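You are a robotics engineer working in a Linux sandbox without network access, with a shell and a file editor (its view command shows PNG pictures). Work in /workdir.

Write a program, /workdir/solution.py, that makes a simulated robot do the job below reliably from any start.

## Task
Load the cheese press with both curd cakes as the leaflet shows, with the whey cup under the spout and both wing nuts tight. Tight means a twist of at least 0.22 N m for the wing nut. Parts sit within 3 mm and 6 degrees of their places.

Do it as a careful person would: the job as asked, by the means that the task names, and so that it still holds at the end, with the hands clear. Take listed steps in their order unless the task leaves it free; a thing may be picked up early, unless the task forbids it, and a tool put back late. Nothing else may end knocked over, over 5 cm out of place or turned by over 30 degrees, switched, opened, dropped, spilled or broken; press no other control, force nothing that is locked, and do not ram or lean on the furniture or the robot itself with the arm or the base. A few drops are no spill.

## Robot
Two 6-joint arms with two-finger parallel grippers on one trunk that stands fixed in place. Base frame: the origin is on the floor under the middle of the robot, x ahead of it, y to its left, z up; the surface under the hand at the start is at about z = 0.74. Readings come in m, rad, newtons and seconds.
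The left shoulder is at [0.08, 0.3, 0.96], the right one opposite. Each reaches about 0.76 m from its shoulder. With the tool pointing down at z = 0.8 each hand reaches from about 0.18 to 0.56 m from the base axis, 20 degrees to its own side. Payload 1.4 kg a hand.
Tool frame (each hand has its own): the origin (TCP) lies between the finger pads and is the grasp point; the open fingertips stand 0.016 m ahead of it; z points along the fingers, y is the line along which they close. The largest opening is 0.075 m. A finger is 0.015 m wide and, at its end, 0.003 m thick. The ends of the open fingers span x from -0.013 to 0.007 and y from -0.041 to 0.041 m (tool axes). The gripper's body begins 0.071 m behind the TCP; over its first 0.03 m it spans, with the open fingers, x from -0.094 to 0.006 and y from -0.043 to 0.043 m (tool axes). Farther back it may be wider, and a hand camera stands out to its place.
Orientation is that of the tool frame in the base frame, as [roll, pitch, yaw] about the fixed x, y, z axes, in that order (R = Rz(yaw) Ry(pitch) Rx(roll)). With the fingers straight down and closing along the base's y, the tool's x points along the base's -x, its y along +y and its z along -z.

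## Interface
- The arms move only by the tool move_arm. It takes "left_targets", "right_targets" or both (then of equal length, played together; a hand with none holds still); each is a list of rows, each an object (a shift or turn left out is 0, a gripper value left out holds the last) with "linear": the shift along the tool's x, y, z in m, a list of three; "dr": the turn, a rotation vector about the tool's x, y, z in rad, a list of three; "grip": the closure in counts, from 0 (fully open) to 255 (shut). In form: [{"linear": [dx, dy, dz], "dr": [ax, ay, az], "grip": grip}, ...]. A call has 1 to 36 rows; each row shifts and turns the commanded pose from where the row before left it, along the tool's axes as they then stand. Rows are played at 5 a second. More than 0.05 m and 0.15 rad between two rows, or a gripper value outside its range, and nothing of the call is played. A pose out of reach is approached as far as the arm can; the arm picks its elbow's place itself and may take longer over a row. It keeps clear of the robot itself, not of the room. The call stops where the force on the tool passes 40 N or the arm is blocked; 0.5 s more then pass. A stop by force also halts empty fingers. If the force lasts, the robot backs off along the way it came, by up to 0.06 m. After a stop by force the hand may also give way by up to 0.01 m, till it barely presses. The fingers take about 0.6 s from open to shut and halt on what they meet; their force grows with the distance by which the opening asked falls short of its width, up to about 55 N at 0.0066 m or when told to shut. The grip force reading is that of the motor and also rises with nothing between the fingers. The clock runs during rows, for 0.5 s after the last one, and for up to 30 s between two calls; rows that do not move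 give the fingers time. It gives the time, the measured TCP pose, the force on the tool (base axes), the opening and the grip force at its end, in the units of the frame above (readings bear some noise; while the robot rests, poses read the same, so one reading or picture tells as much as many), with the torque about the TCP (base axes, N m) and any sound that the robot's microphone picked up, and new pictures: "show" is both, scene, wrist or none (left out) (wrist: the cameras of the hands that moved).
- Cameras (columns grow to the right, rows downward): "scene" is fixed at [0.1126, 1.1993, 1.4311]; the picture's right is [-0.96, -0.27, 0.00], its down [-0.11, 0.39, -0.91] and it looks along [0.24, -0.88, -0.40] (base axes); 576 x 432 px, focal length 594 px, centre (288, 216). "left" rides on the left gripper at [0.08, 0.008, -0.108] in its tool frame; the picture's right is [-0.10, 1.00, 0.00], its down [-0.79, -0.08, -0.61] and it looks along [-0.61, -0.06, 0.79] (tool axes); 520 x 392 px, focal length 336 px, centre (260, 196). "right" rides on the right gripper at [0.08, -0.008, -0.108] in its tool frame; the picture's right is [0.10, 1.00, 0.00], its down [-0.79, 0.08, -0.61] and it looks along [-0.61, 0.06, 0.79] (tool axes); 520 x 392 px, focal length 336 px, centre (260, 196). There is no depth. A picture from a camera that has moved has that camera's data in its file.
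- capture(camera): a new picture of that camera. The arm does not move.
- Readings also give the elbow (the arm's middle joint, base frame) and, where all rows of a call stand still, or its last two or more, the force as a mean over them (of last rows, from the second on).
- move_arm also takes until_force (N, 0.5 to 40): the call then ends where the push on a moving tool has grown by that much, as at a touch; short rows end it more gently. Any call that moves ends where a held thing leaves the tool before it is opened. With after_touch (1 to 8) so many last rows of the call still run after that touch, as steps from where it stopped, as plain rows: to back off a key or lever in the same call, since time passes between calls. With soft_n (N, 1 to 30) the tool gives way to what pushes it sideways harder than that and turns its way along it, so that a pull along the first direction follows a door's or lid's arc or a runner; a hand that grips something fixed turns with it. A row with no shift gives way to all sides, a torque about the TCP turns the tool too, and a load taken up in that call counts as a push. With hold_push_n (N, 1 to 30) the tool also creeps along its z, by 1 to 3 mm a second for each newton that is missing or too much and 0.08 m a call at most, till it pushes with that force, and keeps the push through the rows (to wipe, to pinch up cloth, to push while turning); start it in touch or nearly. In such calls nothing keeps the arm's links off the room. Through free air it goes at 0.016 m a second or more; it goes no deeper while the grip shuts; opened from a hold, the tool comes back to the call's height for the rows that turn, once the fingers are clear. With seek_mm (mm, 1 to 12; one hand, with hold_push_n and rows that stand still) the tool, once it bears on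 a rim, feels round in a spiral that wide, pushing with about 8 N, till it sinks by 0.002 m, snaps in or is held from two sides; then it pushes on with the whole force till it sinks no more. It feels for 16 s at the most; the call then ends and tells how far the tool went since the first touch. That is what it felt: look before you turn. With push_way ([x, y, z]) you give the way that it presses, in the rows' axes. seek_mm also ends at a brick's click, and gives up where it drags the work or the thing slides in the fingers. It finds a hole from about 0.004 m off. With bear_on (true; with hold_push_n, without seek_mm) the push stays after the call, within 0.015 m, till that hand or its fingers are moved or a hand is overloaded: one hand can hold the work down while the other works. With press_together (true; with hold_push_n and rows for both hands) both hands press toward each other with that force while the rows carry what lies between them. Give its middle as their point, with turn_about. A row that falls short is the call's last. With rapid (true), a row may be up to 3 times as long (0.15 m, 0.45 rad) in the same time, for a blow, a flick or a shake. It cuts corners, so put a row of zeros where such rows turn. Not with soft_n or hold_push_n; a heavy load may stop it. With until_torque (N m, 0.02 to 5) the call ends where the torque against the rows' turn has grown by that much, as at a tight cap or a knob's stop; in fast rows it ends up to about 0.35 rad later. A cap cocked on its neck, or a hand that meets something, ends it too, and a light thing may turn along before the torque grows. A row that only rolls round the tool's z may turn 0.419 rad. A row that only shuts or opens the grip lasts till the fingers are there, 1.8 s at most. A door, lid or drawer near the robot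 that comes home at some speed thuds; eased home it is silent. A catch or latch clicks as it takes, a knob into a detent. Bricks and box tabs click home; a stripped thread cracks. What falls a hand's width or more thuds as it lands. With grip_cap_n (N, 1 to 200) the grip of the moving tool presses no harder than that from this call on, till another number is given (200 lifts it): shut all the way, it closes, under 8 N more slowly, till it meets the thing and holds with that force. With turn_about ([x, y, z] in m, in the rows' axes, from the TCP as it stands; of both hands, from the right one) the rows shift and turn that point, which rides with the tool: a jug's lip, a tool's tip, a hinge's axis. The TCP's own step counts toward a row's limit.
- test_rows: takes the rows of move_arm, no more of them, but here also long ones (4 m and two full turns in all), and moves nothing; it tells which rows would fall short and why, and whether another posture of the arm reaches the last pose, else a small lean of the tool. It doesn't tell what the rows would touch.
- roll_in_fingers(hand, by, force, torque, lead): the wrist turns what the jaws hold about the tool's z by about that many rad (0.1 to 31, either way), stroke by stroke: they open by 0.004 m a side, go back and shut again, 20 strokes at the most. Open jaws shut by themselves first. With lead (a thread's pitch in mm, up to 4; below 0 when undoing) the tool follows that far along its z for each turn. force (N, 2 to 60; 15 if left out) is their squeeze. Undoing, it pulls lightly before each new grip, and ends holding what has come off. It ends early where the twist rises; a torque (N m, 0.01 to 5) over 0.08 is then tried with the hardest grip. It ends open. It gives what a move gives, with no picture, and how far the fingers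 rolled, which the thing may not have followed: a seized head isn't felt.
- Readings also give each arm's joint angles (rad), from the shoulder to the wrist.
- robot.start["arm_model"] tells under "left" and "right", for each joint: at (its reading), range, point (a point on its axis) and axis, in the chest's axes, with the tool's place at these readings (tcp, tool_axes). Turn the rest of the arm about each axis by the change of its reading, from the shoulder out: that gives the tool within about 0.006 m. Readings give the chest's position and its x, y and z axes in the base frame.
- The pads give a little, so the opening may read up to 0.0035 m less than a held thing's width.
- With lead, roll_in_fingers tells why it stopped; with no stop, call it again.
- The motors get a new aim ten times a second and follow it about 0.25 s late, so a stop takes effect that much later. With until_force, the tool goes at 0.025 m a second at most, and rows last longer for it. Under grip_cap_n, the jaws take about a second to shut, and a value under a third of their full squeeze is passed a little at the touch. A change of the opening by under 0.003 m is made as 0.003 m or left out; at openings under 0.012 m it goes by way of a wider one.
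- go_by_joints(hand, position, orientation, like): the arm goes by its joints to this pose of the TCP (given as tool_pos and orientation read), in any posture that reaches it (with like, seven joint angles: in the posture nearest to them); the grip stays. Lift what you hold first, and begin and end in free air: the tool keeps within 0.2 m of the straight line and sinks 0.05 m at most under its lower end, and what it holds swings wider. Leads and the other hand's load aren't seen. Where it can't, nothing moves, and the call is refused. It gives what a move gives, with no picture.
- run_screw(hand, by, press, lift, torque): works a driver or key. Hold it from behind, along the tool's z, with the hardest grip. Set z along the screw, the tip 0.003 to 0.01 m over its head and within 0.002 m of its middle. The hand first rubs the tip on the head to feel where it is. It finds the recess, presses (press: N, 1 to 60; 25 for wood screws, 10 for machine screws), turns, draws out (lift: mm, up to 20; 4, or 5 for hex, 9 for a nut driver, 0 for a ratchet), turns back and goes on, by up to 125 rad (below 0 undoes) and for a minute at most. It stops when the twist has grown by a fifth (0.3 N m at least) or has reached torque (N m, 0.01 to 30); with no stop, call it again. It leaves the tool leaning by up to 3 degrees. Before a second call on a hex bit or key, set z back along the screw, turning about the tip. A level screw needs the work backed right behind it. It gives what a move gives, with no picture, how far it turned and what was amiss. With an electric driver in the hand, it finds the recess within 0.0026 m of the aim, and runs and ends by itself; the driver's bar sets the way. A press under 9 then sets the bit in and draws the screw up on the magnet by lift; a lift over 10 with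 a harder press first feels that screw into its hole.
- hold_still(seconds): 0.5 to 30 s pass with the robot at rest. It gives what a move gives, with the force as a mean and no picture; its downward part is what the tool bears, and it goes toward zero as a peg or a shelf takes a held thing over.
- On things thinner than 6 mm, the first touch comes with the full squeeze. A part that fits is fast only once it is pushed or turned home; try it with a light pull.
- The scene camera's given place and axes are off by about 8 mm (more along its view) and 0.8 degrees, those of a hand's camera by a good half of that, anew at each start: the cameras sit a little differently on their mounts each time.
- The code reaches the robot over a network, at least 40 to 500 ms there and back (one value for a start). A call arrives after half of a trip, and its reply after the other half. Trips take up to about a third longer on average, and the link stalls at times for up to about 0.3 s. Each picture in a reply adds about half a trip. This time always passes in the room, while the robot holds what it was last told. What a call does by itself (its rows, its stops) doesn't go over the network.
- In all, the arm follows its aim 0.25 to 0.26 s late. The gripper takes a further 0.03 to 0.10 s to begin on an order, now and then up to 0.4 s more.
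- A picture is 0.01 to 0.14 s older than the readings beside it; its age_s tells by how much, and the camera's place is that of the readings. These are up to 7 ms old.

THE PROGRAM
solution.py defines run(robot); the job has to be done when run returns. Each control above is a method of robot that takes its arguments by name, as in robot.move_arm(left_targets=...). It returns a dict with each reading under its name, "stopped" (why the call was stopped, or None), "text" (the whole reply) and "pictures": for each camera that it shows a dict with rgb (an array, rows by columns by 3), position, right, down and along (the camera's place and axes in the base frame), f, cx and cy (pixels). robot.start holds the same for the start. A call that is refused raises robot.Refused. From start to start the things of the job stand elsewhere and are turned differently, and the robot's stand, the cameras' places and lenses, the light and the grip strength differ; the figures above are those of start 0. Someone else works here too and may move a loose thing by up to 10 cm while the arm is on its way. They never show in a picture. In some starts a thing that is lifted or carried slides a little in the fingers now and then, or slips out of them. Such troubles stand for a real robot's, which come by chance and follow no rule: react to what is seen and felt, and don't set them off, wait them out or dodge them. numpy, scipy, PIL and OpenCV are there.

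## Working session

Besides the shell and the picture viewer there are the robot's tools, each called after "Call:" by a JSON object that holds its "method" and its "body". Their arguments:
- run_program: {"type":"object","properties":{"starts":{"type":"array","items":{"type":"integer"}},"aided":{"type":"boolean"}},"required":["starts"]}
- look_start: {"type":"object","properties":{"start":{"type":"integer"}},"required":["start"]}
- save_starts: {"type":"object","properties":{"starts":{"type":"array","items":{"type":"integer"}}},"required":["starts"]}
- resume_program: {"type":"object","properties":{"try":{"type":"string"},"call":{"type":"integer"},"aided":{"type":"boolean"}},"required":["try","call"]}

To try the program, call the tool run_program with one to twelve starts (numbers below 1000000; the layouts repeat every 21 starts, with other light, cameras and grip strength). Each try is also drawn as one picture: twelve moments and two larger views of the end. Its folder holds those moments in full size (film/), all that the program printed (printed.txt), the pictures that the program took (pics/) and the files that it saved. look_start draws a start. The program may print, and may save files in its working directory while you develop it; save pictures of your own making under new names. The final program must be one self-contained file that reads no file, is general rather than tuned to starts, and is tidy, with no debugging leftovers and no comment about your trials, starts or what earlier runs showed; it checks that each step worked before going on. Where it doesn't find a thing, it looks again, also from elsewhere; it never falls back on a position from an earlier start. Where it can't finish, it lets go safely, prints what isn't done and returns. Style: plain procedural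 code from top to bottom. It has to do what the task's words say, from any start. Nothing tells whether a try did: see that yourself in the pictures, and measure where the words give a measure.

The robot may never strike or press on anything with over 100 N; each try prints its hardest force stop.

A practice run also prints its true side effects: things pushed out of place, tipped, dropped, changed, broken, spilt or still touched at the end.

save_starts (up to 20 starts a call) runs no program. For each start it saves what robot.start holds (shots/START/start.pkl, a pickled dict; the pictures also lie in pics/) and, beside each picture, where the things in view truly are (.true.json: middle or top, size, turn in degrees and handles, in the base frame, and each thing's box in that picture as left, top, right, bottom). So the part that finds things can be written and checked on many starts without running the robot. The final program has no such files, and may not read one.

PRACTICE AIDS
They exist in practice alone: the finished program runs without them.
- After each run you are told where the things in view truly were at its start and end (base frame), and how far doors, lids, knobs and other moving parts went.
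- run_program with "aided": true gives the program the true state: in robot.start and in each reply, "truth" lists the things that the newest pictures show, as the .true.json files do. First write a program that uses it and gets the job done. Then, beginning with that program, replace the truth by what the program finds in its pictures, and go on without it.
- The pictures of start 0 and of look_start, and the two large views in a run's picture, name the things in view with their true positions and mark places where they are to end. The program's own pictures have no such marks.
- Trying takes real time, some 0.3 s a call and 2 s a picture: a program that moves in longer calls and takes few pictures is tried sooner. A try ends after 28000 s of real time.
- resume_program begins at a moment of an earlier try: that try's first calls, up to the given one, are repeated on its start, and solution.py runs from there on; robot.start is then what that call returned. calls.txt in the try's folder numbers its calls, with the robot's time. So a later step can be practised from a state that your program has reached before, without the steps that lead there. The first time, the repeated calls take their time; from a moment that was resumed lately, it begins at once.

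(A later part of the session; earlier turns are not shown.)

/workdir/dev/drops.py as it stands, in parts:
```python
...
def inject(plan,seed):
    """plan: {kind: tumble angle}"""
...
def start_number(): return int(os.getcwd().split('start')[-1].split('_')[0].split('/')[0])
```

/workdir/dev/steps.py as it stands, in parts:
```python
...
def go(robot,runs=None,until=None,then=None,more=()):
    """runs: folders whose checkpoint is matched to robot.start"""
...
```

```bash
cd /workdir && cat > solution.py <<'E'
import sys; sys.path.insert(0,'/workdir/dev')
from drops import *
UNTIL={104:6,105:6,106:8,107:11,108:4,109:9,110:11,42:4,43:6}
PLANS={104:dict(cake=[(0.5,0),(0.85,0)]),105:dict(cake=[(0.2,1.0),(0.65,0.4)]),106:dict(follower=[(0.4,0.9),(0.8,0)]),107:dict(nut=[(0.4,0.8),(0.9,0)]),
 108:dict(pan=[(0.3,0)],mould=[(0.9,0)]),109:dict(bar=[(0.6,0)]),110:dict(nut=[(0.6,0),(0.3,0.4)]),42:dict(mould=[(0.3,0.9)]),43:dict(cup=[(0.4,0.9)],cake=[(0.97,0)])}
def run(robot):
    n=start_number()
    if n in PLANS: inject(PLANS[n],n)
    go(robot,[],until=UNTIL.get(n))
E
```

```text
(no output)
```

Call:
{"method": "run_program", "body": {"starts": [46,107,110,109,106,104,105,43,42,108], "aided": true}}

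```text
start 46: the program ran to its end; ended at 2412 s after 1063 calls; force stops 0; side effects: none; picture: runs/037_start46/film.png
truly, at the start (base frame, m): whey pan middle [0.646, 0.304, 0.749], turned -123.0 degrees; cheese mould middle [0.418, 0.355, 0.775], turned -91.0 degrees; curd cake middle [0.382, -0.139, 0.774], turned -112.0 degrees; wooden follower middle [0.525, -0.126, 0.767], turned -72.0 degrees; cheese mould middle [0.386, 0.223, 0.775], turned -55.0 degrees; curd cake middle [0.351, -0.217, 0.774], turned -112.0 degrees; wooden follower middle [0.5, -0.213, 0.767], turned -82.0 degrees; pressure bar middle [0.505, -0.359, 0.748], turned -2.0 degrees; whey cup middle [0.367, 0.43, 0.762], turned -89.0 degrees; wing nut middle [0.414, -0.461, 0.751], turned -117.0 degrees; wing nut middle [0.568, -0.453, 0.751], turned -119.0 degrees; curd board middle [0.366, -0.178, 0.746], turned -112.0 degrees; press leaflet middle [0.745, -0.075, 0.873], turned -99.0 degrees
truly, at the end (base frame, m): whey pan middle [0.524, 0.05, 0.811], turned -90.0 degrees; cheese mould middle [0.539, 0.01, 0.841], turned -100.0 degrees; wooden follower middle [0.539, 0.088, 0.882], turned -92.0 degrees; cheese mould middle [0.539, 0.088, 0.841], turned -155.0 degrees; wooden follower middle [0.539, 0.009, 0.882], turned -41.0 degrees; pressure bar middle [0.538, 0.049, 0.917], turned 90.0 degrees; whey cup middle [0.449, 0.05, 0.772], turned -56.0 degrees; wing nut middle [0.538, 0.15, 0.936], turned -59.0 degrees; curd board middle [0.366, -0.178, 0.746], turned -112.0 degrees
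Mishap: the left arm did not get to where it was sent.
Mishap: the left arm did not get to where it was sent.
Mishap: the left arm did not get to where it was sent.
Mishap: the left arm did not get to where it was sent.
Mishap: the left arm did not get to where it was sent.
Mishap: the left arm did not get to where it was sent.
Mishap: the left arm did not get to where it was sent.
Mishap: the left arm did not get to where it was sent.
[1060 t=2403 w=2734] NOT DONE tightening the nuts

start 107: the program ran to its end; ended at 1129 s after 516 calls; force stops 0; side effects: none; picture: runs/037_start107/film.png
truly, at the start (base frame, m): whey pan middle [0.562, 0.332, 0.749], turned -86.0 degrees; cheese mould middle [0.407, 0.36, 0.775], turned -56.0 degrees; curd cake middle [0.443, -0.141, 0.774], turned -81.0 degrees; wooden follower middle [0.634, -0.088, 0.767], turned -75.0 degrees; cheese mould middle [0.38, 0.223, 0.775], turned -72.0 degrees; curd cake middle [0.457, -0.224, 0.774], turned -81.0 degrees; wooden follower middle [0.643, -0.194, 0.767], turned -95.0 degrees; pressure bar middle [0.498, -0.339, 0.748], turned 9.0 degrees; whey cup middle [0.413, 0.462, 0.762], turned -69.0 degrees; wing nut middle [0.397, -0.458, 0.751], turned -81.0 degrees; wing nut middle [0.568, -0.456, 0.751], turned -85.0 degrees; curd board middle [0.45, -0.182, 0.746], turned -81.0 degrees
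truly, at the end (base frame, m): whey pan middle [0.524, 0.049, 0.811], turned -90.0 degrees; cheese mould middle [0.54, 0.009, 0.841], turned -58.0 degrees; wooden follower middle [0.539, 0.008, 0.882], turned -135.0 degrees; cheese mould middle [0.538, 0.088, 0.841], turned -116.0 degrees; wooden follower middle [0.538, 0.088, 0.882], turned -66.0 degrees; pressure bar middle [0.539, 0.05, 0.917], turned 90.0 degrees; whey cup middle [0.449, 0.05, 0.772], turned -36.0 degrees; wing nut middle [0.538, 0.15, 0.944], turned 80.0 degrees; wing nut middle [0.538, -0.05, 0.943], turned -139.0 degrees; curd board middle [0.45, -0.182, 0.746], turned -81.0 degrees; press leaflet middle [0.863, 0.04, 0.873], turned -77.0 degrees
[352 t=720 w=948] DROP nut est [ 512.2 -312.3  858.3] yaw -70.7 tilt 43.7 | true [ 512. -314.  858.] yaw -71.0 tilt 44
Mishap: test drop.
[369 t=761 w=983] DROP nut est [492.  -68.6 973.9] yaw -59.1 tilt 0.4 | true [493. -72. 973.] yaw -60.0 tilt 1
Mishap: test drop.
Mishap: the fingers missed the nut.
Mishap: the nut is not where it was.

start 110: the program ran to its end; ended at 1358 s after 720 calls; force stops 0; side effects: none; picture: runs/037_start110/film.png
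truly, at the start (base frame, m): whey pan middle [0.58, 0.27, 0.749], turned -79.0 degrees; cheese mould middle [0.309, 0.22, 0.775], turned -68.0 degrees; curd cake middle [0.356, -0.139, 0.774], turned -100.0 degrees; wooden follower middle [0.64, -0.225, 0.767], turned -91.0 degrees; cheese mould middle [0.449, 0.226, 0.775], turned -83.0 degrees; curd cake middle [0.342, -0.222, 0.774], turned -100.0 degrees; wooden follower middle [0.555, -0.256, 0.767], turned -93.0 degrees; pressure bar middle [0.523, -0.386, 0.748], turned -9.0 degrees; whey cup middle [0.491, 0.428, 0.762], turned -84.0 degrees; wing nut middle [0.345, -0.328, 0.751], turned -119.0 degrees; wing nut middle [0.58, -0.499, 0.751], turned -81.0 degrees; curd board middle [0.349, -0.181, 0.746], turned -100.0 degrees; press leaflet middle [0.786, 0.131, 0.873], turned -96.0 degrees
truly, at the end (base frame, m): whey pan middle [0.524, 0.0, 0.811], turned -91.0 degrees; cheese mould middle [0.54, 0.039, 0.841], turned 1.0 degrees; wooden follower middle [0.536, -0.041, 0.882], turned -102.0 degrees; cheese mould middle [0.537, -0.04, 0.841], turned -72.0 degrees; wooden follower middle [0.539, 0.04, 0.882], turned -32.0 degrees; pressure bar middle [0.538, -0.001, 0.917], turned 90.0 degrees; whey cup middle [0.448, -0.001, 0.772], turned -66.0 degrees; wing nut middle [0.538, -0.1, 0.943], turned -59.0 degrees; wing nut middle [0.672, -0.128, 0.751], turned -69.0 degrees; curd board middle [0.349, -0.181, 0.746], turned -100.0 degrees; press leaflet middle [0.786, 0.131, 0.873], turned -96.0 degrees
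Mishap: the bar does not go over the first rod.
Mishap: the bar does not go over the first rod.
[655 t=1163 w=1522] DROP nut est [ 570.3 -228.2  918.2] yaw -66.5 tilt 0.7 | true [ 559. -227.  918.] yaw -66.0 tilt 0
Mishap: test drop.
[675 t=1208 w=1564] DROP nut est [ 540.5 -205.   876.2] yaw -65.4 tilt 22.9 | true [ 529. -203.  876.] yaw -65.0 tilt 23
Mishap: test drop.
Mishap: the right arm finds no clear way.
Mishap: the right arm finds no clear way.
Mishap: the right arm finds no clear way.
Mishap: the right arm finds no clear way.
Mishap: the right arm finds no clear way.
Mishap: the right arm finds no clear way.
Mishap: the right arm finds no clear way.
Mishap: the right arm finds no clear way.
[720 t=1358 w=1758] NOT DONE the left nut

start 109: the program ran to its end; ended at 635 s after 344 calls; force stops 0; side effects: none; picture: runs/037_start109/film.png
truly, at the start (base frame, m): whey pan middle [0.646, 0.304, 0.749], turned -123.0 degrees; cheese mould middle [0.418, 0.355, 0.775], turned -91.0 degrees; curd cake middle [0.382, -0.139, 0.774], turned -112.0 degrees; cheese mould middle [0.386, 0.223, 0.775], turned -55.0 degrees; curd cake middle [0.351, -0.217, 0.774], turned -112.0 degrees; wooden follower middle [0.5, -0.213, 0.767], turned -82.0 degrees; pressure bar middle [0.505, -0.359, 0.748], turned -2.0 degrees; whey cup middle [0.367, 0.43, 0.762], turned -89.0 degrees; wing nut middle [0.414, -0.461, 0.751], turned -117.0 degrees; wing nut middle [0.568, -0.453, 0.751], turned -119.0 degrees; curd board middle [0.366, -0.178, 0.746], turned -112.0 degrees; entrance block middle [0.435, -0.895, 0.752], turned 0.0 degrees
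truly, at the end (base frame, m): whey pan middle [0.524, 0.051, 0.811], turned -90.0 degrees; cheese mould middle [0.539, 0.011, 0.841], turned -97.0 degrees; curd cake middle [0.541, 0.091, 0.832], turned -148.0 degrees; wooden follower middle [0.54, 0.091, 0.882], turned -91.0 degrees; cheese mould middle [0.539, 0.091, 0.841], turned -162.0 degrees; curd cake middle [0.539, 0.01, 0.832], turned 169.0 degrees; wooden follower middle [0.54, 0.011, 0.882], turned -41.0 degrees; pressure bar middle [0.561, -0.342, 0.748], turned -2.0 degrees; whey cup middle [0.448, 0.049, 0.772], turned -59.0 degrees; wing nut middle [0.414, -0.461, 0.751], turned -117.0 degrees; wing nut middle [0.568, -0.453, 0.751], turned -119.0 degrees; curd board middle [0.366, -0.178, 0.746], turned -112.0 degrees; press leaflet middle [0.745, -0.075, 0.873], turned -99.0 degrees
Mishap: the bar is not where it was.
Mishap: the bar is not where it was.
Mishap: the bar is not where it was.
Mishap: the bar is not where it was.
Mishap: the bar is not where it was.
Mishap: the bar is not where it was.
Mishap: the bar is not where it was.
Mishap: the bar is not where it was.
[344 t=634 w=821] NOT DONE the bar

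start 106: the program ran to its end; ended at 701 s after 350 calls; force stops 0; side effects: none; picture: runs/037_start106/film.png
truly, at the start (base frame, m): whey pan middle [0.627, 0.311, 0.749], turned -119.0 degrees; cheese mould middle [0.36, 0.304, 0.775], turned -90.0 degrees; curd cake middle [0.361, -0.185, 0.774], turned -66.0 degrees; wooden follower middle [0.617, -0.219, 0.767], turned -102.0 degrees; cheese mould middle [0.464, 0.199, 0.775], turned -83.0 degrees; curd cake middle [0.395, -0.262, 0.774], turned -66.0 degrees; wooden follower middle [0.529, -0.211, 0.767], turned -83.0 degrees; pressure bar middle [0.546, -0.385, 0.748], turned 10.0 degrees; whey cup middle [0.457, 0.439, 0.762], turned -113.0 degrees; wing nut middle [0.314, -0.457, 0.751], turned -97.0 degrees; wing nut middle [0.489, -0.465, 0.751], turned -101.0 degrees; curd board middle [0.378, -0.224, 0.746], turned -66.0 degrees
truly, at the end (base frame, m): whey pan middle [0.524, -0.001, 0.811], turned -90.0 degrees; cheese mould middle [0.539, 0.039, 0.841], turned -125.0 degrees; curd cake middle [0.537, -0.039, 0.832], turned -165.0 degrees; wooden follower middle [0.537, -0.041, 0.882], turned -151.0 degrees; cheese mould middle [0.538, -0.04, 0.841], turned -54.0 degrees; wooden follower middle [0.539, 0.039, 0.882], turned 76.0 degrees; pressure bar middle [0.546, -0.385, 0.748], turned 10.0 degrees; whey cup middle [0.447, 0.0, 0.772], turned -81.0 degrees; wing nut middle [0.314, -0.457, 0.751], turned -97.0 degrees; wing nut middle [0.489, -0.465, 0.751], turned -101.0 degrees; curd board middle [0.378, -0.224, 0.746], turned -66.0 degrees; press leaflet middle [0.835, -0.061, 0.873], turned -79.0 degrees
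Mishap: the mould is not where it was.
Mishap: the left arm stopped in row 21 (left hand): the held thing left the tool; the commanded pose is now the measured one.
[270 t=536 w=724] DROP follower est [ 617.1 -154.5  938.2] yaw -5.9 tilt 51.6 | true [ 627. -153.  937.] yaw -87.0 tilt 51
Mishap: test drop.
[287 t=576 w=770] DROP follower est [468.1  -3.1 921.5] yaw -8.9 tilt 0.3 | true [476.  -4. 922.] yaw -91.0 tilt 1
Mishap: test drop.

start 104: the program ran to its end; ended at 3678 s after 1020 calls; force stops 0; side effects: press curd on the floor; picture: runs/037_start104/film.png
truly, at the start (base frame, m): whey pan middle [0.593, 0.294, 0.749], turned -82.0 degrees; cheese mould middle [0.345, 0.234, 0.775], turned -101.0 degrees; curd cake middle [0.399, -0.22, 0.774], turned -75.0 degrees; wooden follower middle [0.539, -0.175, 0.767], turned -105.0 degrees; cheese mould middle [0.434, 0.225, 0.775], turned -68.0 degrees; curd cake middle [0.422, -0.301, 0.774], turned -75.0 degrees; wooden follower middle [0.54, -0.27, 0.767], turned -111.0 degrees; pressure bar middle [0.535, -0.387, 0.748], turned 0.0 degrees; whey cup middle [0.482, 0.459, 0.762], turned -63.0 degrees; wing nut middle [0.404, -0.477, 0.751], turned -125.0 degrees; wing nut middle [0.582, -0.484, 0.751], turned -105.0 degrees; curd board middle [0.41, -0.26, 0.746], turned -75.0 degrees; press leaflet middle [0.725, -0.068, 0.873], turned -90.0 degrees
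truly, at the end (base frame, m): whey pan middle [0.524, 0.001, 0.811], turned -90.0 degrees; cheese mould middle [0.538, -0.039, 0.841], turned -71.0 degrees; wooden follower middle [0.539, -0.175, 0.767], turned -105.0 degrees; cheese mould middle [0.539, 0.041, 0.841], turned -13.0 degrees; wooden follower middle [0.54, -0.27, 0.767], turned -111.0 degrees; pressure bar middle [0.535, -0.387, 0.748], turned 0.0 degrees; whey cup middle [0.449, -0.001, 0.772], turned -124.0 degrees; wing nut middle [0.404, -0.477, 0.751], turned -125.0 degrees; wing nut middle [0.582, -0.484, 0.751], turned -105.0 degrees; press leaflet middle [0.725, -0.068, 0.873], turned -90.0 degrees; curd board middle [0.411, -0.26, 0.746], turned -75.0 degrees
Mishap: the pan is not where it was.
[182 t=403 w=522] DROP cake est [ 445.5 -130.5  873.7] yaw 59.9 tilt 9.3 | true [ 456. -131.  872.] yaw -12.0 tilt 7
Mishap: test drop.
[230 t=562 w=802] DROP cake est [496.7  12.5 921.5] yaw 170.1 tilt 0.3 | true [507.  13. 922.] yaw 87.0 tilt 0
Mishap: test drop.
Mishap: the cake is not where it was.
Mishap: the cake cannot be found.
Mishap: the cake cannot be found.
Mishap: the cake is not where it was.
Mishap: the cake is not where it was.
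Mishap: the cake cannot be found.
Mishap: the cake is not where it was.
Mishap: the cake is not where it was.
Mishap: the cake cannot be found.
Mishap: the cake is not where it was.
Mishap: the cake cannot be found.
Mishap: the cake is not where it was.
[1020 t=3677 w=5858] NOT DONE the right cake

start 105: the program ran to its end; ended at 2034 s after 678 calls; force stops 0; side effects: press curd is still touched; picture: runs/037_start105/film.png
truly, at the start (base frame, m): whey pan middle [0.579, 0.25, 0.749], turned -70.0 degrees; cheese mould middle [0.331, 0.287, 0.775], turned -122.0 degrees; curd cake middle [0.337, -0.179, 0.774], turned -101.0 degrees; wooden follower middle [0.45, -0.178, 0.767], turned -63.0 degrees; cheese mould middle [0.442, 0.234, 0.775], turned -88.0 degrees; curd cake middle [0.321, -0.262, 0.774], turned -101.0 degrees; wooden follower middle [0.504, -0.297, 0.767], turned -80.0 degrees; pressure bar middle [0.576, -0.388, 0.748], turned -9.0 degrees; whey cup middle [0.605, 0.403, 0.762], turned -64.0 degrees; wing nut middle [0.477, -0.482, 0.751], turned -127.0 degrees; wing nut middle [0.386, -0.352, 0.751], turned -98.0 degrees; curd board middle [0.329, -0.22, 0.746], turned -101.0 degrees
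truly, at the end (base frame, m): whey pan middle [0.523, -0.001, 0.811], turned -90.0 degrees; cheese mould middle [0.537, 0.038, 0.841], turned -65.0 degrees; wooden follower middle [0.45, -0.178, 0.767], turned -63.0 degrees; cheese mould middle [0.538, -0.041, 0.841], turned -78.0 degrees; curd cake middle [0.321, -0.262, 0.774], turned -101.0 degrees; wooden follower middle [0.504, -0.297, 0.767], turned -80.0 degrees; pressure bar middle [0.576, -0.388, 0.748], turned -9.0 degrees; whey cup middle [0.448, -0.001, 0.772], turned -74.0 degrees; wing nut middle [0.477, -0.482, 0.751], turned -127.0 degrees; wing nut middle [0.386, -0.352, 0.751], turned -98.0 degrees; curd board middle [0.329, -0.22, 0.746], turned -101.0 degrees
Mishap: the left arm stopped in row 8 (left hand): the held thing left the tool; the commanded pose is now the measured one.
Mishap: the mould is not where it was.
[222 t=435 w=570] DROP cake est [ 375.1 -166.8  835.4] yaw -14.9 tilt 60.4 | true [ 376. -164.  835.] yaw -111.0 tilt 61
Mishap: test drop.
[242 t=486 w=634] DROP cake est [471.8  -9.3 927.7] yaw -68.6 tilt 23.1 | true [472.  -7. 927.] yaw -49.0 tilt 157
Mishap: test drop.
Mishap: the cake cannot be found.
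Mishap: the cake cannot be found.
Mishap: the cake cannot be found.
Mishap: the cake cannot be found.
Mishap: the cake cannot be found.
Mishap: the cake cannot be found.
[678 t=2034 w=4151] NOT DONE the left cake

start 43: the program ran to its end; ended at 919 s after 278 calls; force stops 0; side effects: none; picture: runs/037_start43/film.png
truly, at the start (base frame, m): whey pan middle [0.627, 0.311, 0.749], turned -119.0 degrees; cheese mould middle [0.36, 0.304, 0.775], turned -90.0 degrees; curd cake middle [0.361, -0.185, 0.774], turned -66.0 degrees; wooden follower middle [0.617, -0.219, 0.767], turned -102.0 degrees; cheese mould middle [0.464, 0.199, 0.775], turned -83.0 degrees; curd cake middle [0.395, -0.262, 0.774], turned -66.0 degrees; wooden follower middle [0.529, -0.211, 0.767], turned -83.0 degrees; pressure bar middle [0.546, -0.385, 0.748], turned 10.0 degrees; whey cup middle [0.457, 0.439, 0.762], turned -113.0 degrees; wing nut middle [0.314, -0.457, 0.751], turned -97.0 degrees; wing nut middle [0.489, -0.465, 0.751], turned -101.0 degrees; curd board middle [0.378, -0.224, 0.746], turned -66.0 degrees
truly, at the end (base frame, m): whey pan middle [0.627, 0.311, 0.749], turned -119.0 degrees; cheese mould middle [0.36, 0.304, 0.775], turned -90.0 degrees; curd cake middle [0.361, -0.185, 0.774], turned -66.0 degrees; wooden follower middle [0.617, -0.219, 0.767], turned -102.0 degrees; cheese mould middle [0.455, 0.18, 0.775], turned -92.0 degrees; curd cake middle [0.395, -0.262, 0.774], turned -66.0 degrees; wooden follower middle [0.529, -0.211, 0.767], turned -83.0 degrees; pressure bar middle [0.546, -0.385, 0.748], turned 10.0 degrees; whey cup middle [0.515, 0.205, 0.764], turned -153.0 degrees; wing nut middle [0.314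, -0.457, 0.751], turned -97.0 degrees; wing nut middle [0.489, -0.465, 0.751], turned -101.0 degrees; curd board middle [0.378, -0.224, 0.746], turned -66.0 degrees; press leaflet middle [0.835, -0.061, 0.873], turned -79.0 degrees
[63 t=136 w=232] DROP cup est [454.3 238.3 920.6] yaw 20.2 tilt 39.6 | true [461. 238. 917.] yaw -101.0 tilt 40
Mishap: test drop.
Mishap: the cup is not where it was.
Mishap: the cup is not where it was.
Mishap: the cup is not where it was.
Mishap: the cup is not where it was.
Mishap: the cup is not where it was.
Mishap: the cup is not where it was.
Mishap: the cup is not where it was.
[278 t=918 w=1642] NOT DONE the cup

start 42: the program ran to its end; ended at 500 s after 237 calls; force stops 0; side effects: none; picture: runs/037_start42/film.png
truly, at the start (base frame, m): whey pan middle [0.579, 0.25, 0.749], turned -70.0 degrees; cheese mould middle [0.331, 0.287, 0.775], turned -122.0 degrees; curd cake middle [0.337, -0.179, 0.774], turned -101.0 degrees; wooden follower middle [0.45, -0.178, 0.767], turned -63.0 degrees; cheese mould middle [0.442, 0.234, 0.775], turned -88.0 degrees; curd cake middle [0.321, -0.262, 0.774], turned -101.0 degrees; wooden follower middle [0.504, -0.297, 0.767], turned -80.0 degrees; pressure bar middle [0.576, -0.388, 0.748], turned -9.0 degrees; whey cup middle [0.605, 0.403, 0.762], turned -64.0 degrees; wing nut middle [0.477, -0.482, 0.751], turned -127.0 degrees; wing nut middle [0.386, -0.352, 0.751], turned -98.0 degrees; curd board middle [0.329, -0.22, 0.746], turned -101.0 degrees
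truly, at the end (base frame, m): whey pan middle [0.524, 0.001, 0.811], turned -90.0 degrees; cheese mould middle [0.539, 0.041, 0.841], turned -60.0 degrees; curd cake middle [0.337, -0.179, 0.774], turned -101.0 degrees; wooden follower middle [0.45, -0.178, 0.767], turned -63.0 degrees; cheese mould middle [0.539, -0.038, 0.841], turned 164.0 degrees; curd cake middle [0.321, -0.262, 0.774], turned -101.0 degrees; wooden follower middle [0.504, -0.297, 0.767], turned -80.0 degrees; pressure bar middle [0.576, -0.388, 0.748], turned -9.0 degrees; whey cup middle [0.449, 0.0, 0.772], turned -99.0 degrees; wing nut middle [0.477, -0.482, 0.751], turned -127.0 degrees; wing nut middle [0.386, -0.352, 0.751], turned -98.0 degrees; curd board middle [0.329, -0.22, 0.746], turned -101.0 degrees; press leaflet middle [0.818, 0.058, 0.873], turned -90.0 degrees
Mishap: the cup is not where it was.
Mishap: the left arm stopped in row 7 (left hand): the held thing left the tool; the commanded pose is now the measured one.
[147 t=279 w=400] DROP mould est [438.2 126.9 929.2] yaw -57.5 tilt 42.2 | true [436. 131. 929.] yaw -130.0 tilt 42
Mishap: test drop.

start 108: the program ran to its end; ended at 493 s after 240 calls; force stops 0; side effects: none; picture: runs/037_start108/film.png
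truly, at the start (base frame, m): whey pan middle [0.557, 0.231, 0.749], turned -91.0 degrees; cheese mould middle [0.333, 0.226, 0.775], turned -74.0 degrees; curd cake middle [0.367, -0.18, 0.774], turned -84.0 degrees; wooden follower middle [0.509, -0.181, 0.767], turned -89.0 degrees; cheese mould middle [0.449, 0.21, 0.775], turned -91.0 degrees; curd cake middle [0.377, -0.263, 0.774], turned -84.0 degrees; wooden follower middle [0.614, -0.313, 0.767], turned -98.0 degrees; pressure bar middle [0.543, -0.384, 0.748], turned -2.0 degrees; whey cup middle [0.54, 0.435, 0.762], turned -80.0 degrees; wing nut middle [0.389, -0.479, 0.751], turned -80.0 degrees; wing nut middle [0.638, -0.464, 0.751], turned -77.0 degrees; curd board middle [0.372, -0.222, 0.746], turned -84.0 degrees
truly, at the end (base frame, m): whey pan middle [0.523, 0.001, 0.811], turned -90.0 degrees; cheese mould middle [0.539, 0.04, 0.841], turned -5.0 degrees; curd cake middle [0.367, -0.18, 0.774], turned -84.0 degrees; wooden follower middle [0.509, -0.181, 0.767], turned -89.0 degrees; cheese mould middle [0.539, -0.039, 0.841], turned -5.0 degrees; curd cake middle [0.377, -0.263, 0.774], turned -84.0 degrees; wooden follower middle [0.614, -0.313, 0.767], turned -98.0 degrees; pressure bar middle [0.543, -0.384, 0.748], turned -2.0 degrees; whey cup middle [0.449, 0.0, 0.772], turned -71.0 degrees; wing nut middle [0.389, -0.479, 0.751], turned -80.0 degrees; wing nut middle [0.638, -0.464, 0.751], turned -77.0 degrees; curd board middle [0.372, -0.222, 0.746], turned -84.0 degrees; press leaflet middle [0.753, 0.007, 0.873], turned -86.0 degrees
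[87 t=170 w=285] DROP pan est [500.4 239.3 872.8] yaw -1.3 tilt 0.5 | true [510. 239. 871.] yaw -91.0 tilt 1
Mishap: test drop.
[104 t=204 w=325] DROP mould est [318.8  17.9 814.2] yaw -108.5 tilt 0.4 | true [325.  21. 813.] yaw 175.0 tilt 1
Mishap: test drop.
```

```bash
cd /workdir && grep -n -B14 -A12 -m1 "did not get" runs/037_start46/trace.txt | sed 's/ w=[0-9]*//' | cut -c1-210; echo; grep -n -B5 -A14 -m1 "TROUBLE" runs/037_start109/trace.txt | sed 's/ w=[0-9]*//' | cut -c1-200
```

```text
450-[796 t=1808]  STROKE r False -0.0006 nut est [540.  -40.4 935.9] yaw 160.2 tilt 0.1 | true [538. -50. 936.] yaw -21.0 tilt 0
451-[797 t=1812]  SCREW (-1, np.float64(0.18532368278265773)) (False, True)
452-[799 t=1817]  grip (0.06,) -> 0.0604 0.0
453-[801 t=1821]  look l pre0.80 mou0.79 mou0.83 fol0.97 fol0.74 bar0.90 nut0.88 nut0.88
454-[805 t=1833]  grip (0, 28) -> 0.0392 29.3
455-[806 t=1834]  grip (0, 55) -> 0.0392 58.4
456-[807 t=1836]  TROUBLE the left arm stopped in row 4 (left hand): the held thing left the tool; the commanded pose is now the measured one < insist tighten_nuts screw stroke drive_nut swing follow play
457-[808 t=1837]  grip (0.06,) -> 0.0596 0.1
458-[810 t=1842]  STROKE l False -0.0002 nut est [536.1 159.7 936.3] yaw -118.7 tilt 0.0 | true [538. 150. 936.] yaw 59.0 tilt 0
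459-[812 t=1849]  settle True 1 calls [-1.   3.1  0.1] [-23.  13.  18.]
460-[813 t=1852]  grip (0, 28) -> 0.0232 23.5
461-[816 t=1857]  twist 0.55 0.0164 24.1
462-[822 t=1872]  grip (0.06,) -> 0.06 0.2
463-[824 t=1877]  STROKE l False -0.0003 nut est [536.2 159.6 936.3] yaw 122.1 tilt 0.0 | true [538. 150. 936.] yaw -60.0 tilt 0
464:[826 t=1885]  TROUBLE the left arm did not get to where it was sent < insist tighten_nuts screw stroke settle follow
465-[827 t=1886]  grip (0.06,) -> 0.06 0.2
466-[829 t=1890]  grip (0.06,) -> 0.06 0.0
467-[831 t=1895]  look l pre0.74 mou0.86 mou0.76 fol0.81 fol0.83 bar0.89 nut0.88
468-[835 t=1907]  TROUBLE the left arm did not get to where it was sent < insist tighten_nuts screw stroke settle follow
469-[836 t=1908]  grip (0.06,) -> 0.06 0.1
470-[838 t=1912]  grip (0.06,) -> 0.06 0.0
471-[840 t=1918]  look l pre0.83 mou0.85 mou0.79 fol0.84 fol0.80 bar0.90 nut0.88
472-[844 t=1929]  TROUBLE the left arm did not get to where it was sent < insist tighten_nuts screw stroke settle follow
473-[845 t=1930]  grip (0.06,) -> 0.06 0.0
474-[848 t=1939]  grip (0.06,) -> 0.0596 0.1
475-[850 t=1943]  look r pre0.80 mou0.89 mou0.83 fol0.97 fol0.77 bar0.98 nut0.93 nut0.93
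476-[854 t=1955]  grip (0, 28) -> 0.0388 28.4

182-[283 t=540] CHECKPOINT 08
183-[283 t=540]  TAKE bar r 4.4 w32 l35 h-1 bar est [ 511.6 -351.1  748. ] yaw -1.1 tilt 0.0 | true [ 505. -359.  748.] yaw -2.0 tilt 0
184-[284 t=542]  grip (0.052000000000000005,) -> 0.0518 0.1
185-[286 t=548]  look r bar1.00 nut0.79
186-[288 t=550]  look r bar0.00 nut0.94 nut0.78
187:[288 t=550]  TROUBLE the bar is not where it was < insist load_bar fetch take sight
188-[289 t=552]  grip (0.075,) -> 0.0747 0.0
189-[291 t=555]  LOOSEN bar
190-[291 t=555]  look r bar0.85 nut0.81
191-[291 t=555]  FOUND bar est [ 511.9 -332.5  748. ] yaw -1.2 tilt 0.0 | true [ 561. -342.  748.] yaw -2.0 tilt 0
192-[291 t=555]  TAKE bar r 4.9 w32 l30 h-1 bar est [ 511.9 -332.5  748. ] yaw -1.2 tilt 0.0 | true [ 561. -342.  748.] yaw -2.0 tilt 0
193-[292 t=557]  grip (0.052000000000000005,) -> 0.0518 0.0
194-[294 t=560]  look r pre0.85 bar0.75 nut0.76
195-[296 t=562]  look r bar0.00 nut0.97 nut0.78
196-[296 t=562]  TROUBLE the bar is not where it was < insist load_bar fetch take sight
197-[297 t=564]  grip (0.075,) -> 0.0747 0.0
198-[299 t=567]  look r pre1.00 bar0.85 nut0.82
199-[299 t=567]  FOUND bar est [ 512.8 -331.9  748.1] yaw -1.2 tilt 0.0 | true [ 561. -342.  748.] yaw -2.0 tilt 0
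200-[299 t=567]  TAKE bar r 5.3 w32 l35 h-1 bar est [ 512.8 -331.9  748.1] yaw -1.2 tilt 0.0 | true [ 561. -342.  748.] yaw -2.0 tilt 0
201-[300 t=569]  grip (0.052000000000000005,) -> 0.0518 0.1
```

```bash
cd /workdir; ls dev dev/src; wc -l dev/src/*; cat dev/src/86_nuts.py
```

```text
dev:
__pycache__
ba0.py
ba1.py
ba2.py
build.sh
crop.py
d1.pkl
d2.pkl
drops.py
dv.py
ed.py
edge.py
ex1.py
fallback_035.py
fing.py
gz.py
kin1.py
lib0.py
lib1.py
m.png
m2.png
mont.py
plot.py
pp.py
press.py
press_v3.py
press_v4.py
rep.py
rep_010_start1.pkl
rep_010_start14.pkl
rep_010_start2.pkl
rep_011_start0.pkl
rep_011_start1.pkl
rp.py
seq.py
shapes.py
src
src_v1
src_v2
src_v3
src_v4
src_v5
src_v6
steps.py
t.py
t1.py
t_al.py
t_bar.py
t_bar2.py
t_cal.py
t_drop.py
t_ends.py
t_ends2.py
t_ends3.py
t_err.py
t_fall.py
t_fall2.py
t_feas.py
t_fing.py
t_kp.py
t_lag.py
t_nut.py
t_plan.py
t_rep.py
t_rep2.py
t_rep3.py
t_shape.py
t_shape2.py
t_shape3.py
t_shape4.py
t_shape5.py
t_shape6.py
t_thr.py
t_tips.py
t_up.py
t_views.py
t_wall.py
t_z.py
wrap_drops.py
z.png
z2.png
zoom.py

dev/src:
10_head.py
20_shapes.py
25_parts.py
30_arm.py
40_vision.py
45_search.py
47_fallen.py
50_motion.py
60_look.py
70_plan.py
80_handle.py
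84_bar.py
86_nuts.py
90_job.py
    97 dev/src/10_head.py
   126 dev/src/20_shapes.py
    67 dev/src/25_parts.py
   221 dev/src/30_arm.py
   247 dev/src/40_vision.py
   124 dev/src/45_search.py
   166 dev/src/47_fallen.py
   217 dev/src/50_motion.py
   210 dev/src/60_look.py
   158 dev/src/70_plan.py
   236 dev/src/80_handle.py
   130 dev/src/84_bar.py
   145 dev/src/86_nuts.py
   144 dev/src/90_job.py
  2288 total
# ---------------------------------------------------------------- the wing nuts

THREAD_START, PITCH = 0.192, 0.00125
ON_ROD = np.array([0.0004, 0.0004, 0.0005, 0.003, 0.003, 0.03])
LOOKING, TURNING = 0.84, 1.36  # leans of the hand
SWING = 1.18
ON_HUB, WEDGED = 0.0182, 0.034  # openings of the hand
FULL = 55
TIGHT, FIRM = 0.7, 1.1  # twists as read, well above the 0.22 asked for, because joint friction blurs them
TIP = frame(FINGER_BACK[0] * (1, 0, 1))


def heading_of(arm):
    return np.arctan2(*tool_of(arm)[1::-1, 2])


def gap_under(nut):
    return (inv(all_of('bar')[0].pose) @ nut.pose)[2, 3] - SHAPES['bar'].high[2]


def around_nut(nut, heading, lean, height):
    """The tool with both wings of a nut between its fingers, and their tips so high over its foot."""
    return upright(*nut.pose[:3, 3], heading) @ leaning((0.021, 0, height), 0, lean) @ inv(TIP)


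def swing(arm, nut, heading, lean, height):
    """Carry the fingers round a nut.  It does no harm if they slide off its hub."""
    now = (heading_of(arm), np.arccos(-tool_of(arm)[2, 2]))
    stops = np.linspace(now, (heading, lean), int(norm(np.subtract(now, (heading, lean))) / 0.2) + 2)[1:]
    path = through(arm, [around_nut(nut, *stop, height) for stop in stops])
    try:
        follow(arm, path, 0.033, free=False)
    except Slipped:
        pass


def see_nut(arm, nut):
    """Measure how high a nut is on its rod and how it is turned."""
    view = steady_view(arm)
    measure(view, world.press, 0.5, True)
    measure(view, all_of('bar')[0], 0.5, True)
    believed = upright(0, arm.side * ROD_Y, min(on_press(nut)[2, 3], THREAD_START), yaw_of(on_press(nut)))
    seen, others = inv(camera_of(view)) @ world.press.pose @ believed, blockers(view, nut)
    prior, turns = np.diag(np.square(ON_ROD * (1.5, 1.5, 1.5, 1, 1, 1))), np.radians(np.arange(-90, 90, 7.5))
    fits = [fit_edges(view, nut.shape, seen @ upright(0, 0, 0, turn), prior, others) for turn in turns]
    scores = [fit.share - 0.05 * abs(turn) if fit else 0 for fit, turn in zip(fits, turns)]
    best = np.argmax(scores)
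    if scores[best] < 0.5:
        raise Trouble(f'the {arm.name} nut is not seen on its rod')
    tie_to_press(nut, believed @ upright(0, 0, 0, turns[best] + fits[best].x[5]), ON_ROD)
    measure(view, nut, 0.5)


def twist_on(arm, nut):
    """The torque with which the nut resists being tightened."""
    twists = []
    for _ in range(3):
        take_reading(world.robot.hold_still(seconds=1.3))
        torque, force = world.reading[arm.name + '_wrist_torque'], world.reading[arm.name + '_contact_force']
        twists.append(torque + np.cross(tool_of(arm)[:3, 3] - nut.pose[:3, 3], force))
    return np.mean(twists, axis=0)[2]


def drive_nut(arm, nut, heading, end, height):
    """Shut the fingers on the wings at a slant and swing round; tells whether the nut is tight.
    A nut that resists pries the fingers apart, so their squeeze limits the twist.
    It is tight when it no longer creeps under a firm twist."""
    step, force = (0.45, 28) if gap_under(nut) < 0.002 else (np.pi, 15)
    set_grip(arm, 0, force)
    if arm.opening > WEDGED:
        force = FULL
        heading = end = max(heading - 0.3, end)
        set_grip(arm, 0, force)
        swing(arm, nut, heading, TURNING, height)
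    for _ in range(30):
        if arm.opening < ON_HUB:
            if heading <= end:
                break
            heading = max(heading - step, end)
            swing(arm, nut, heading, TURNING, height)
            continue
        before = arm.opening
        twist = twist_on(arm, nut)
        if arm.opening > ON_HUB and twist < FIRM and force < FULL:
            force *= 1.41
            set_grip(arm, 0, force)
        elif before - arm.opening < 0.00025:
            return twist > TIGHT
    return False


def stroke(arm, nut):
    """Turn a nut by up to half a turn and look at it again; tells whether it is tight."""
    middle = bearing_of(arm, nut.pose[:3, 3])
    end = middle - SWING
    wings = end + 0.45 + (yaw_of(nut.pose) - 0.45 - end) % np.pi
    heading = np.clip(wings - 0.6, end, middle + SWING)
    height, tight = np.clip(0.004 - gap_under(nut), 0.001, 0.004), False
    swing(arm, nut, heading, TURNING, height + 0.005)
    if settle(arm, around_nut(nut, heading, TURNING, height) @ TIP, TIP, 0.0018, (0.4, 0.4, 1, 0.01, 0.01, 0.01), 3):
        tight = drive_nut(arm, nut, heading, end, height)
        turned = heading_of(arm) + np.arcsin(min(arm.opening / 0.046, 1)) - wings
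        nut.pose = nut.pose @ upright(0, 0, PITCH * turned / (2 * np.pi), turned)
        set_grip(arm, 0.06)
    swing(arm, nut, middle, LOOKING, 0.007)
    see_nut(arm, nut)
    return tight


def screw(side, level):
    """Turn a nut till it is tight or down to a level; tells whether it is tight, and whether it turned."""
    arm, nut = world.arms[side < 0], world.placed['nut', side]
    rest(other_than(arm))
    set_grip(arm, 0.06)
    travel(arm, backed(around_nut(nut, bearing_of(arm, nut.pose[:3, 3]), LOOKING, 0.007), 0.06))
    look(arm)
    follow(arm, straight(arm, backed(tool_of(arm), -0.06)), 0.012)
    see_nut(arm, nut)
    yaw = yaw_of(nut.pose)
    for count in range(30):
        tight = stroke(arm, nut)
        if tight or on_press(nut)[2, 3] < level:
            draw_back(arm, 0.06)
            return tight, count > 0 or not tight or abs(wrapped(yaw_of(nut.pose) - yaw, np.pi)) > 0.15
    raise Trouble(f'the {arm.name} nut does not go down')


def tighten_nuts():
    """Run the nuts down evenly, the higher one first, so that the bar stays level, till neither gives any more."""
    loose = set(SIDES)
    for _ in range(20):
        heights = {side: on_press(world.placed['nut', side])[2, 3] for side in SIDES}
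        side = max(loose, key=heights.get)
        near = on_press(all_of('bar')[0])[2, 3] + SHAPES['bar'].high[2] + 0.002
        level = near if heights[side] > near + 0.001 else heights[-side] - 0.0002 if -side in loose else near - 0.004
        tight, turned = screw(side, level)
        if turned:
            loose.add(-side)
        if tight:
            loose.remove(side)
        if not loose:
            return
    raise Trouble('the nuts keep giving')
```

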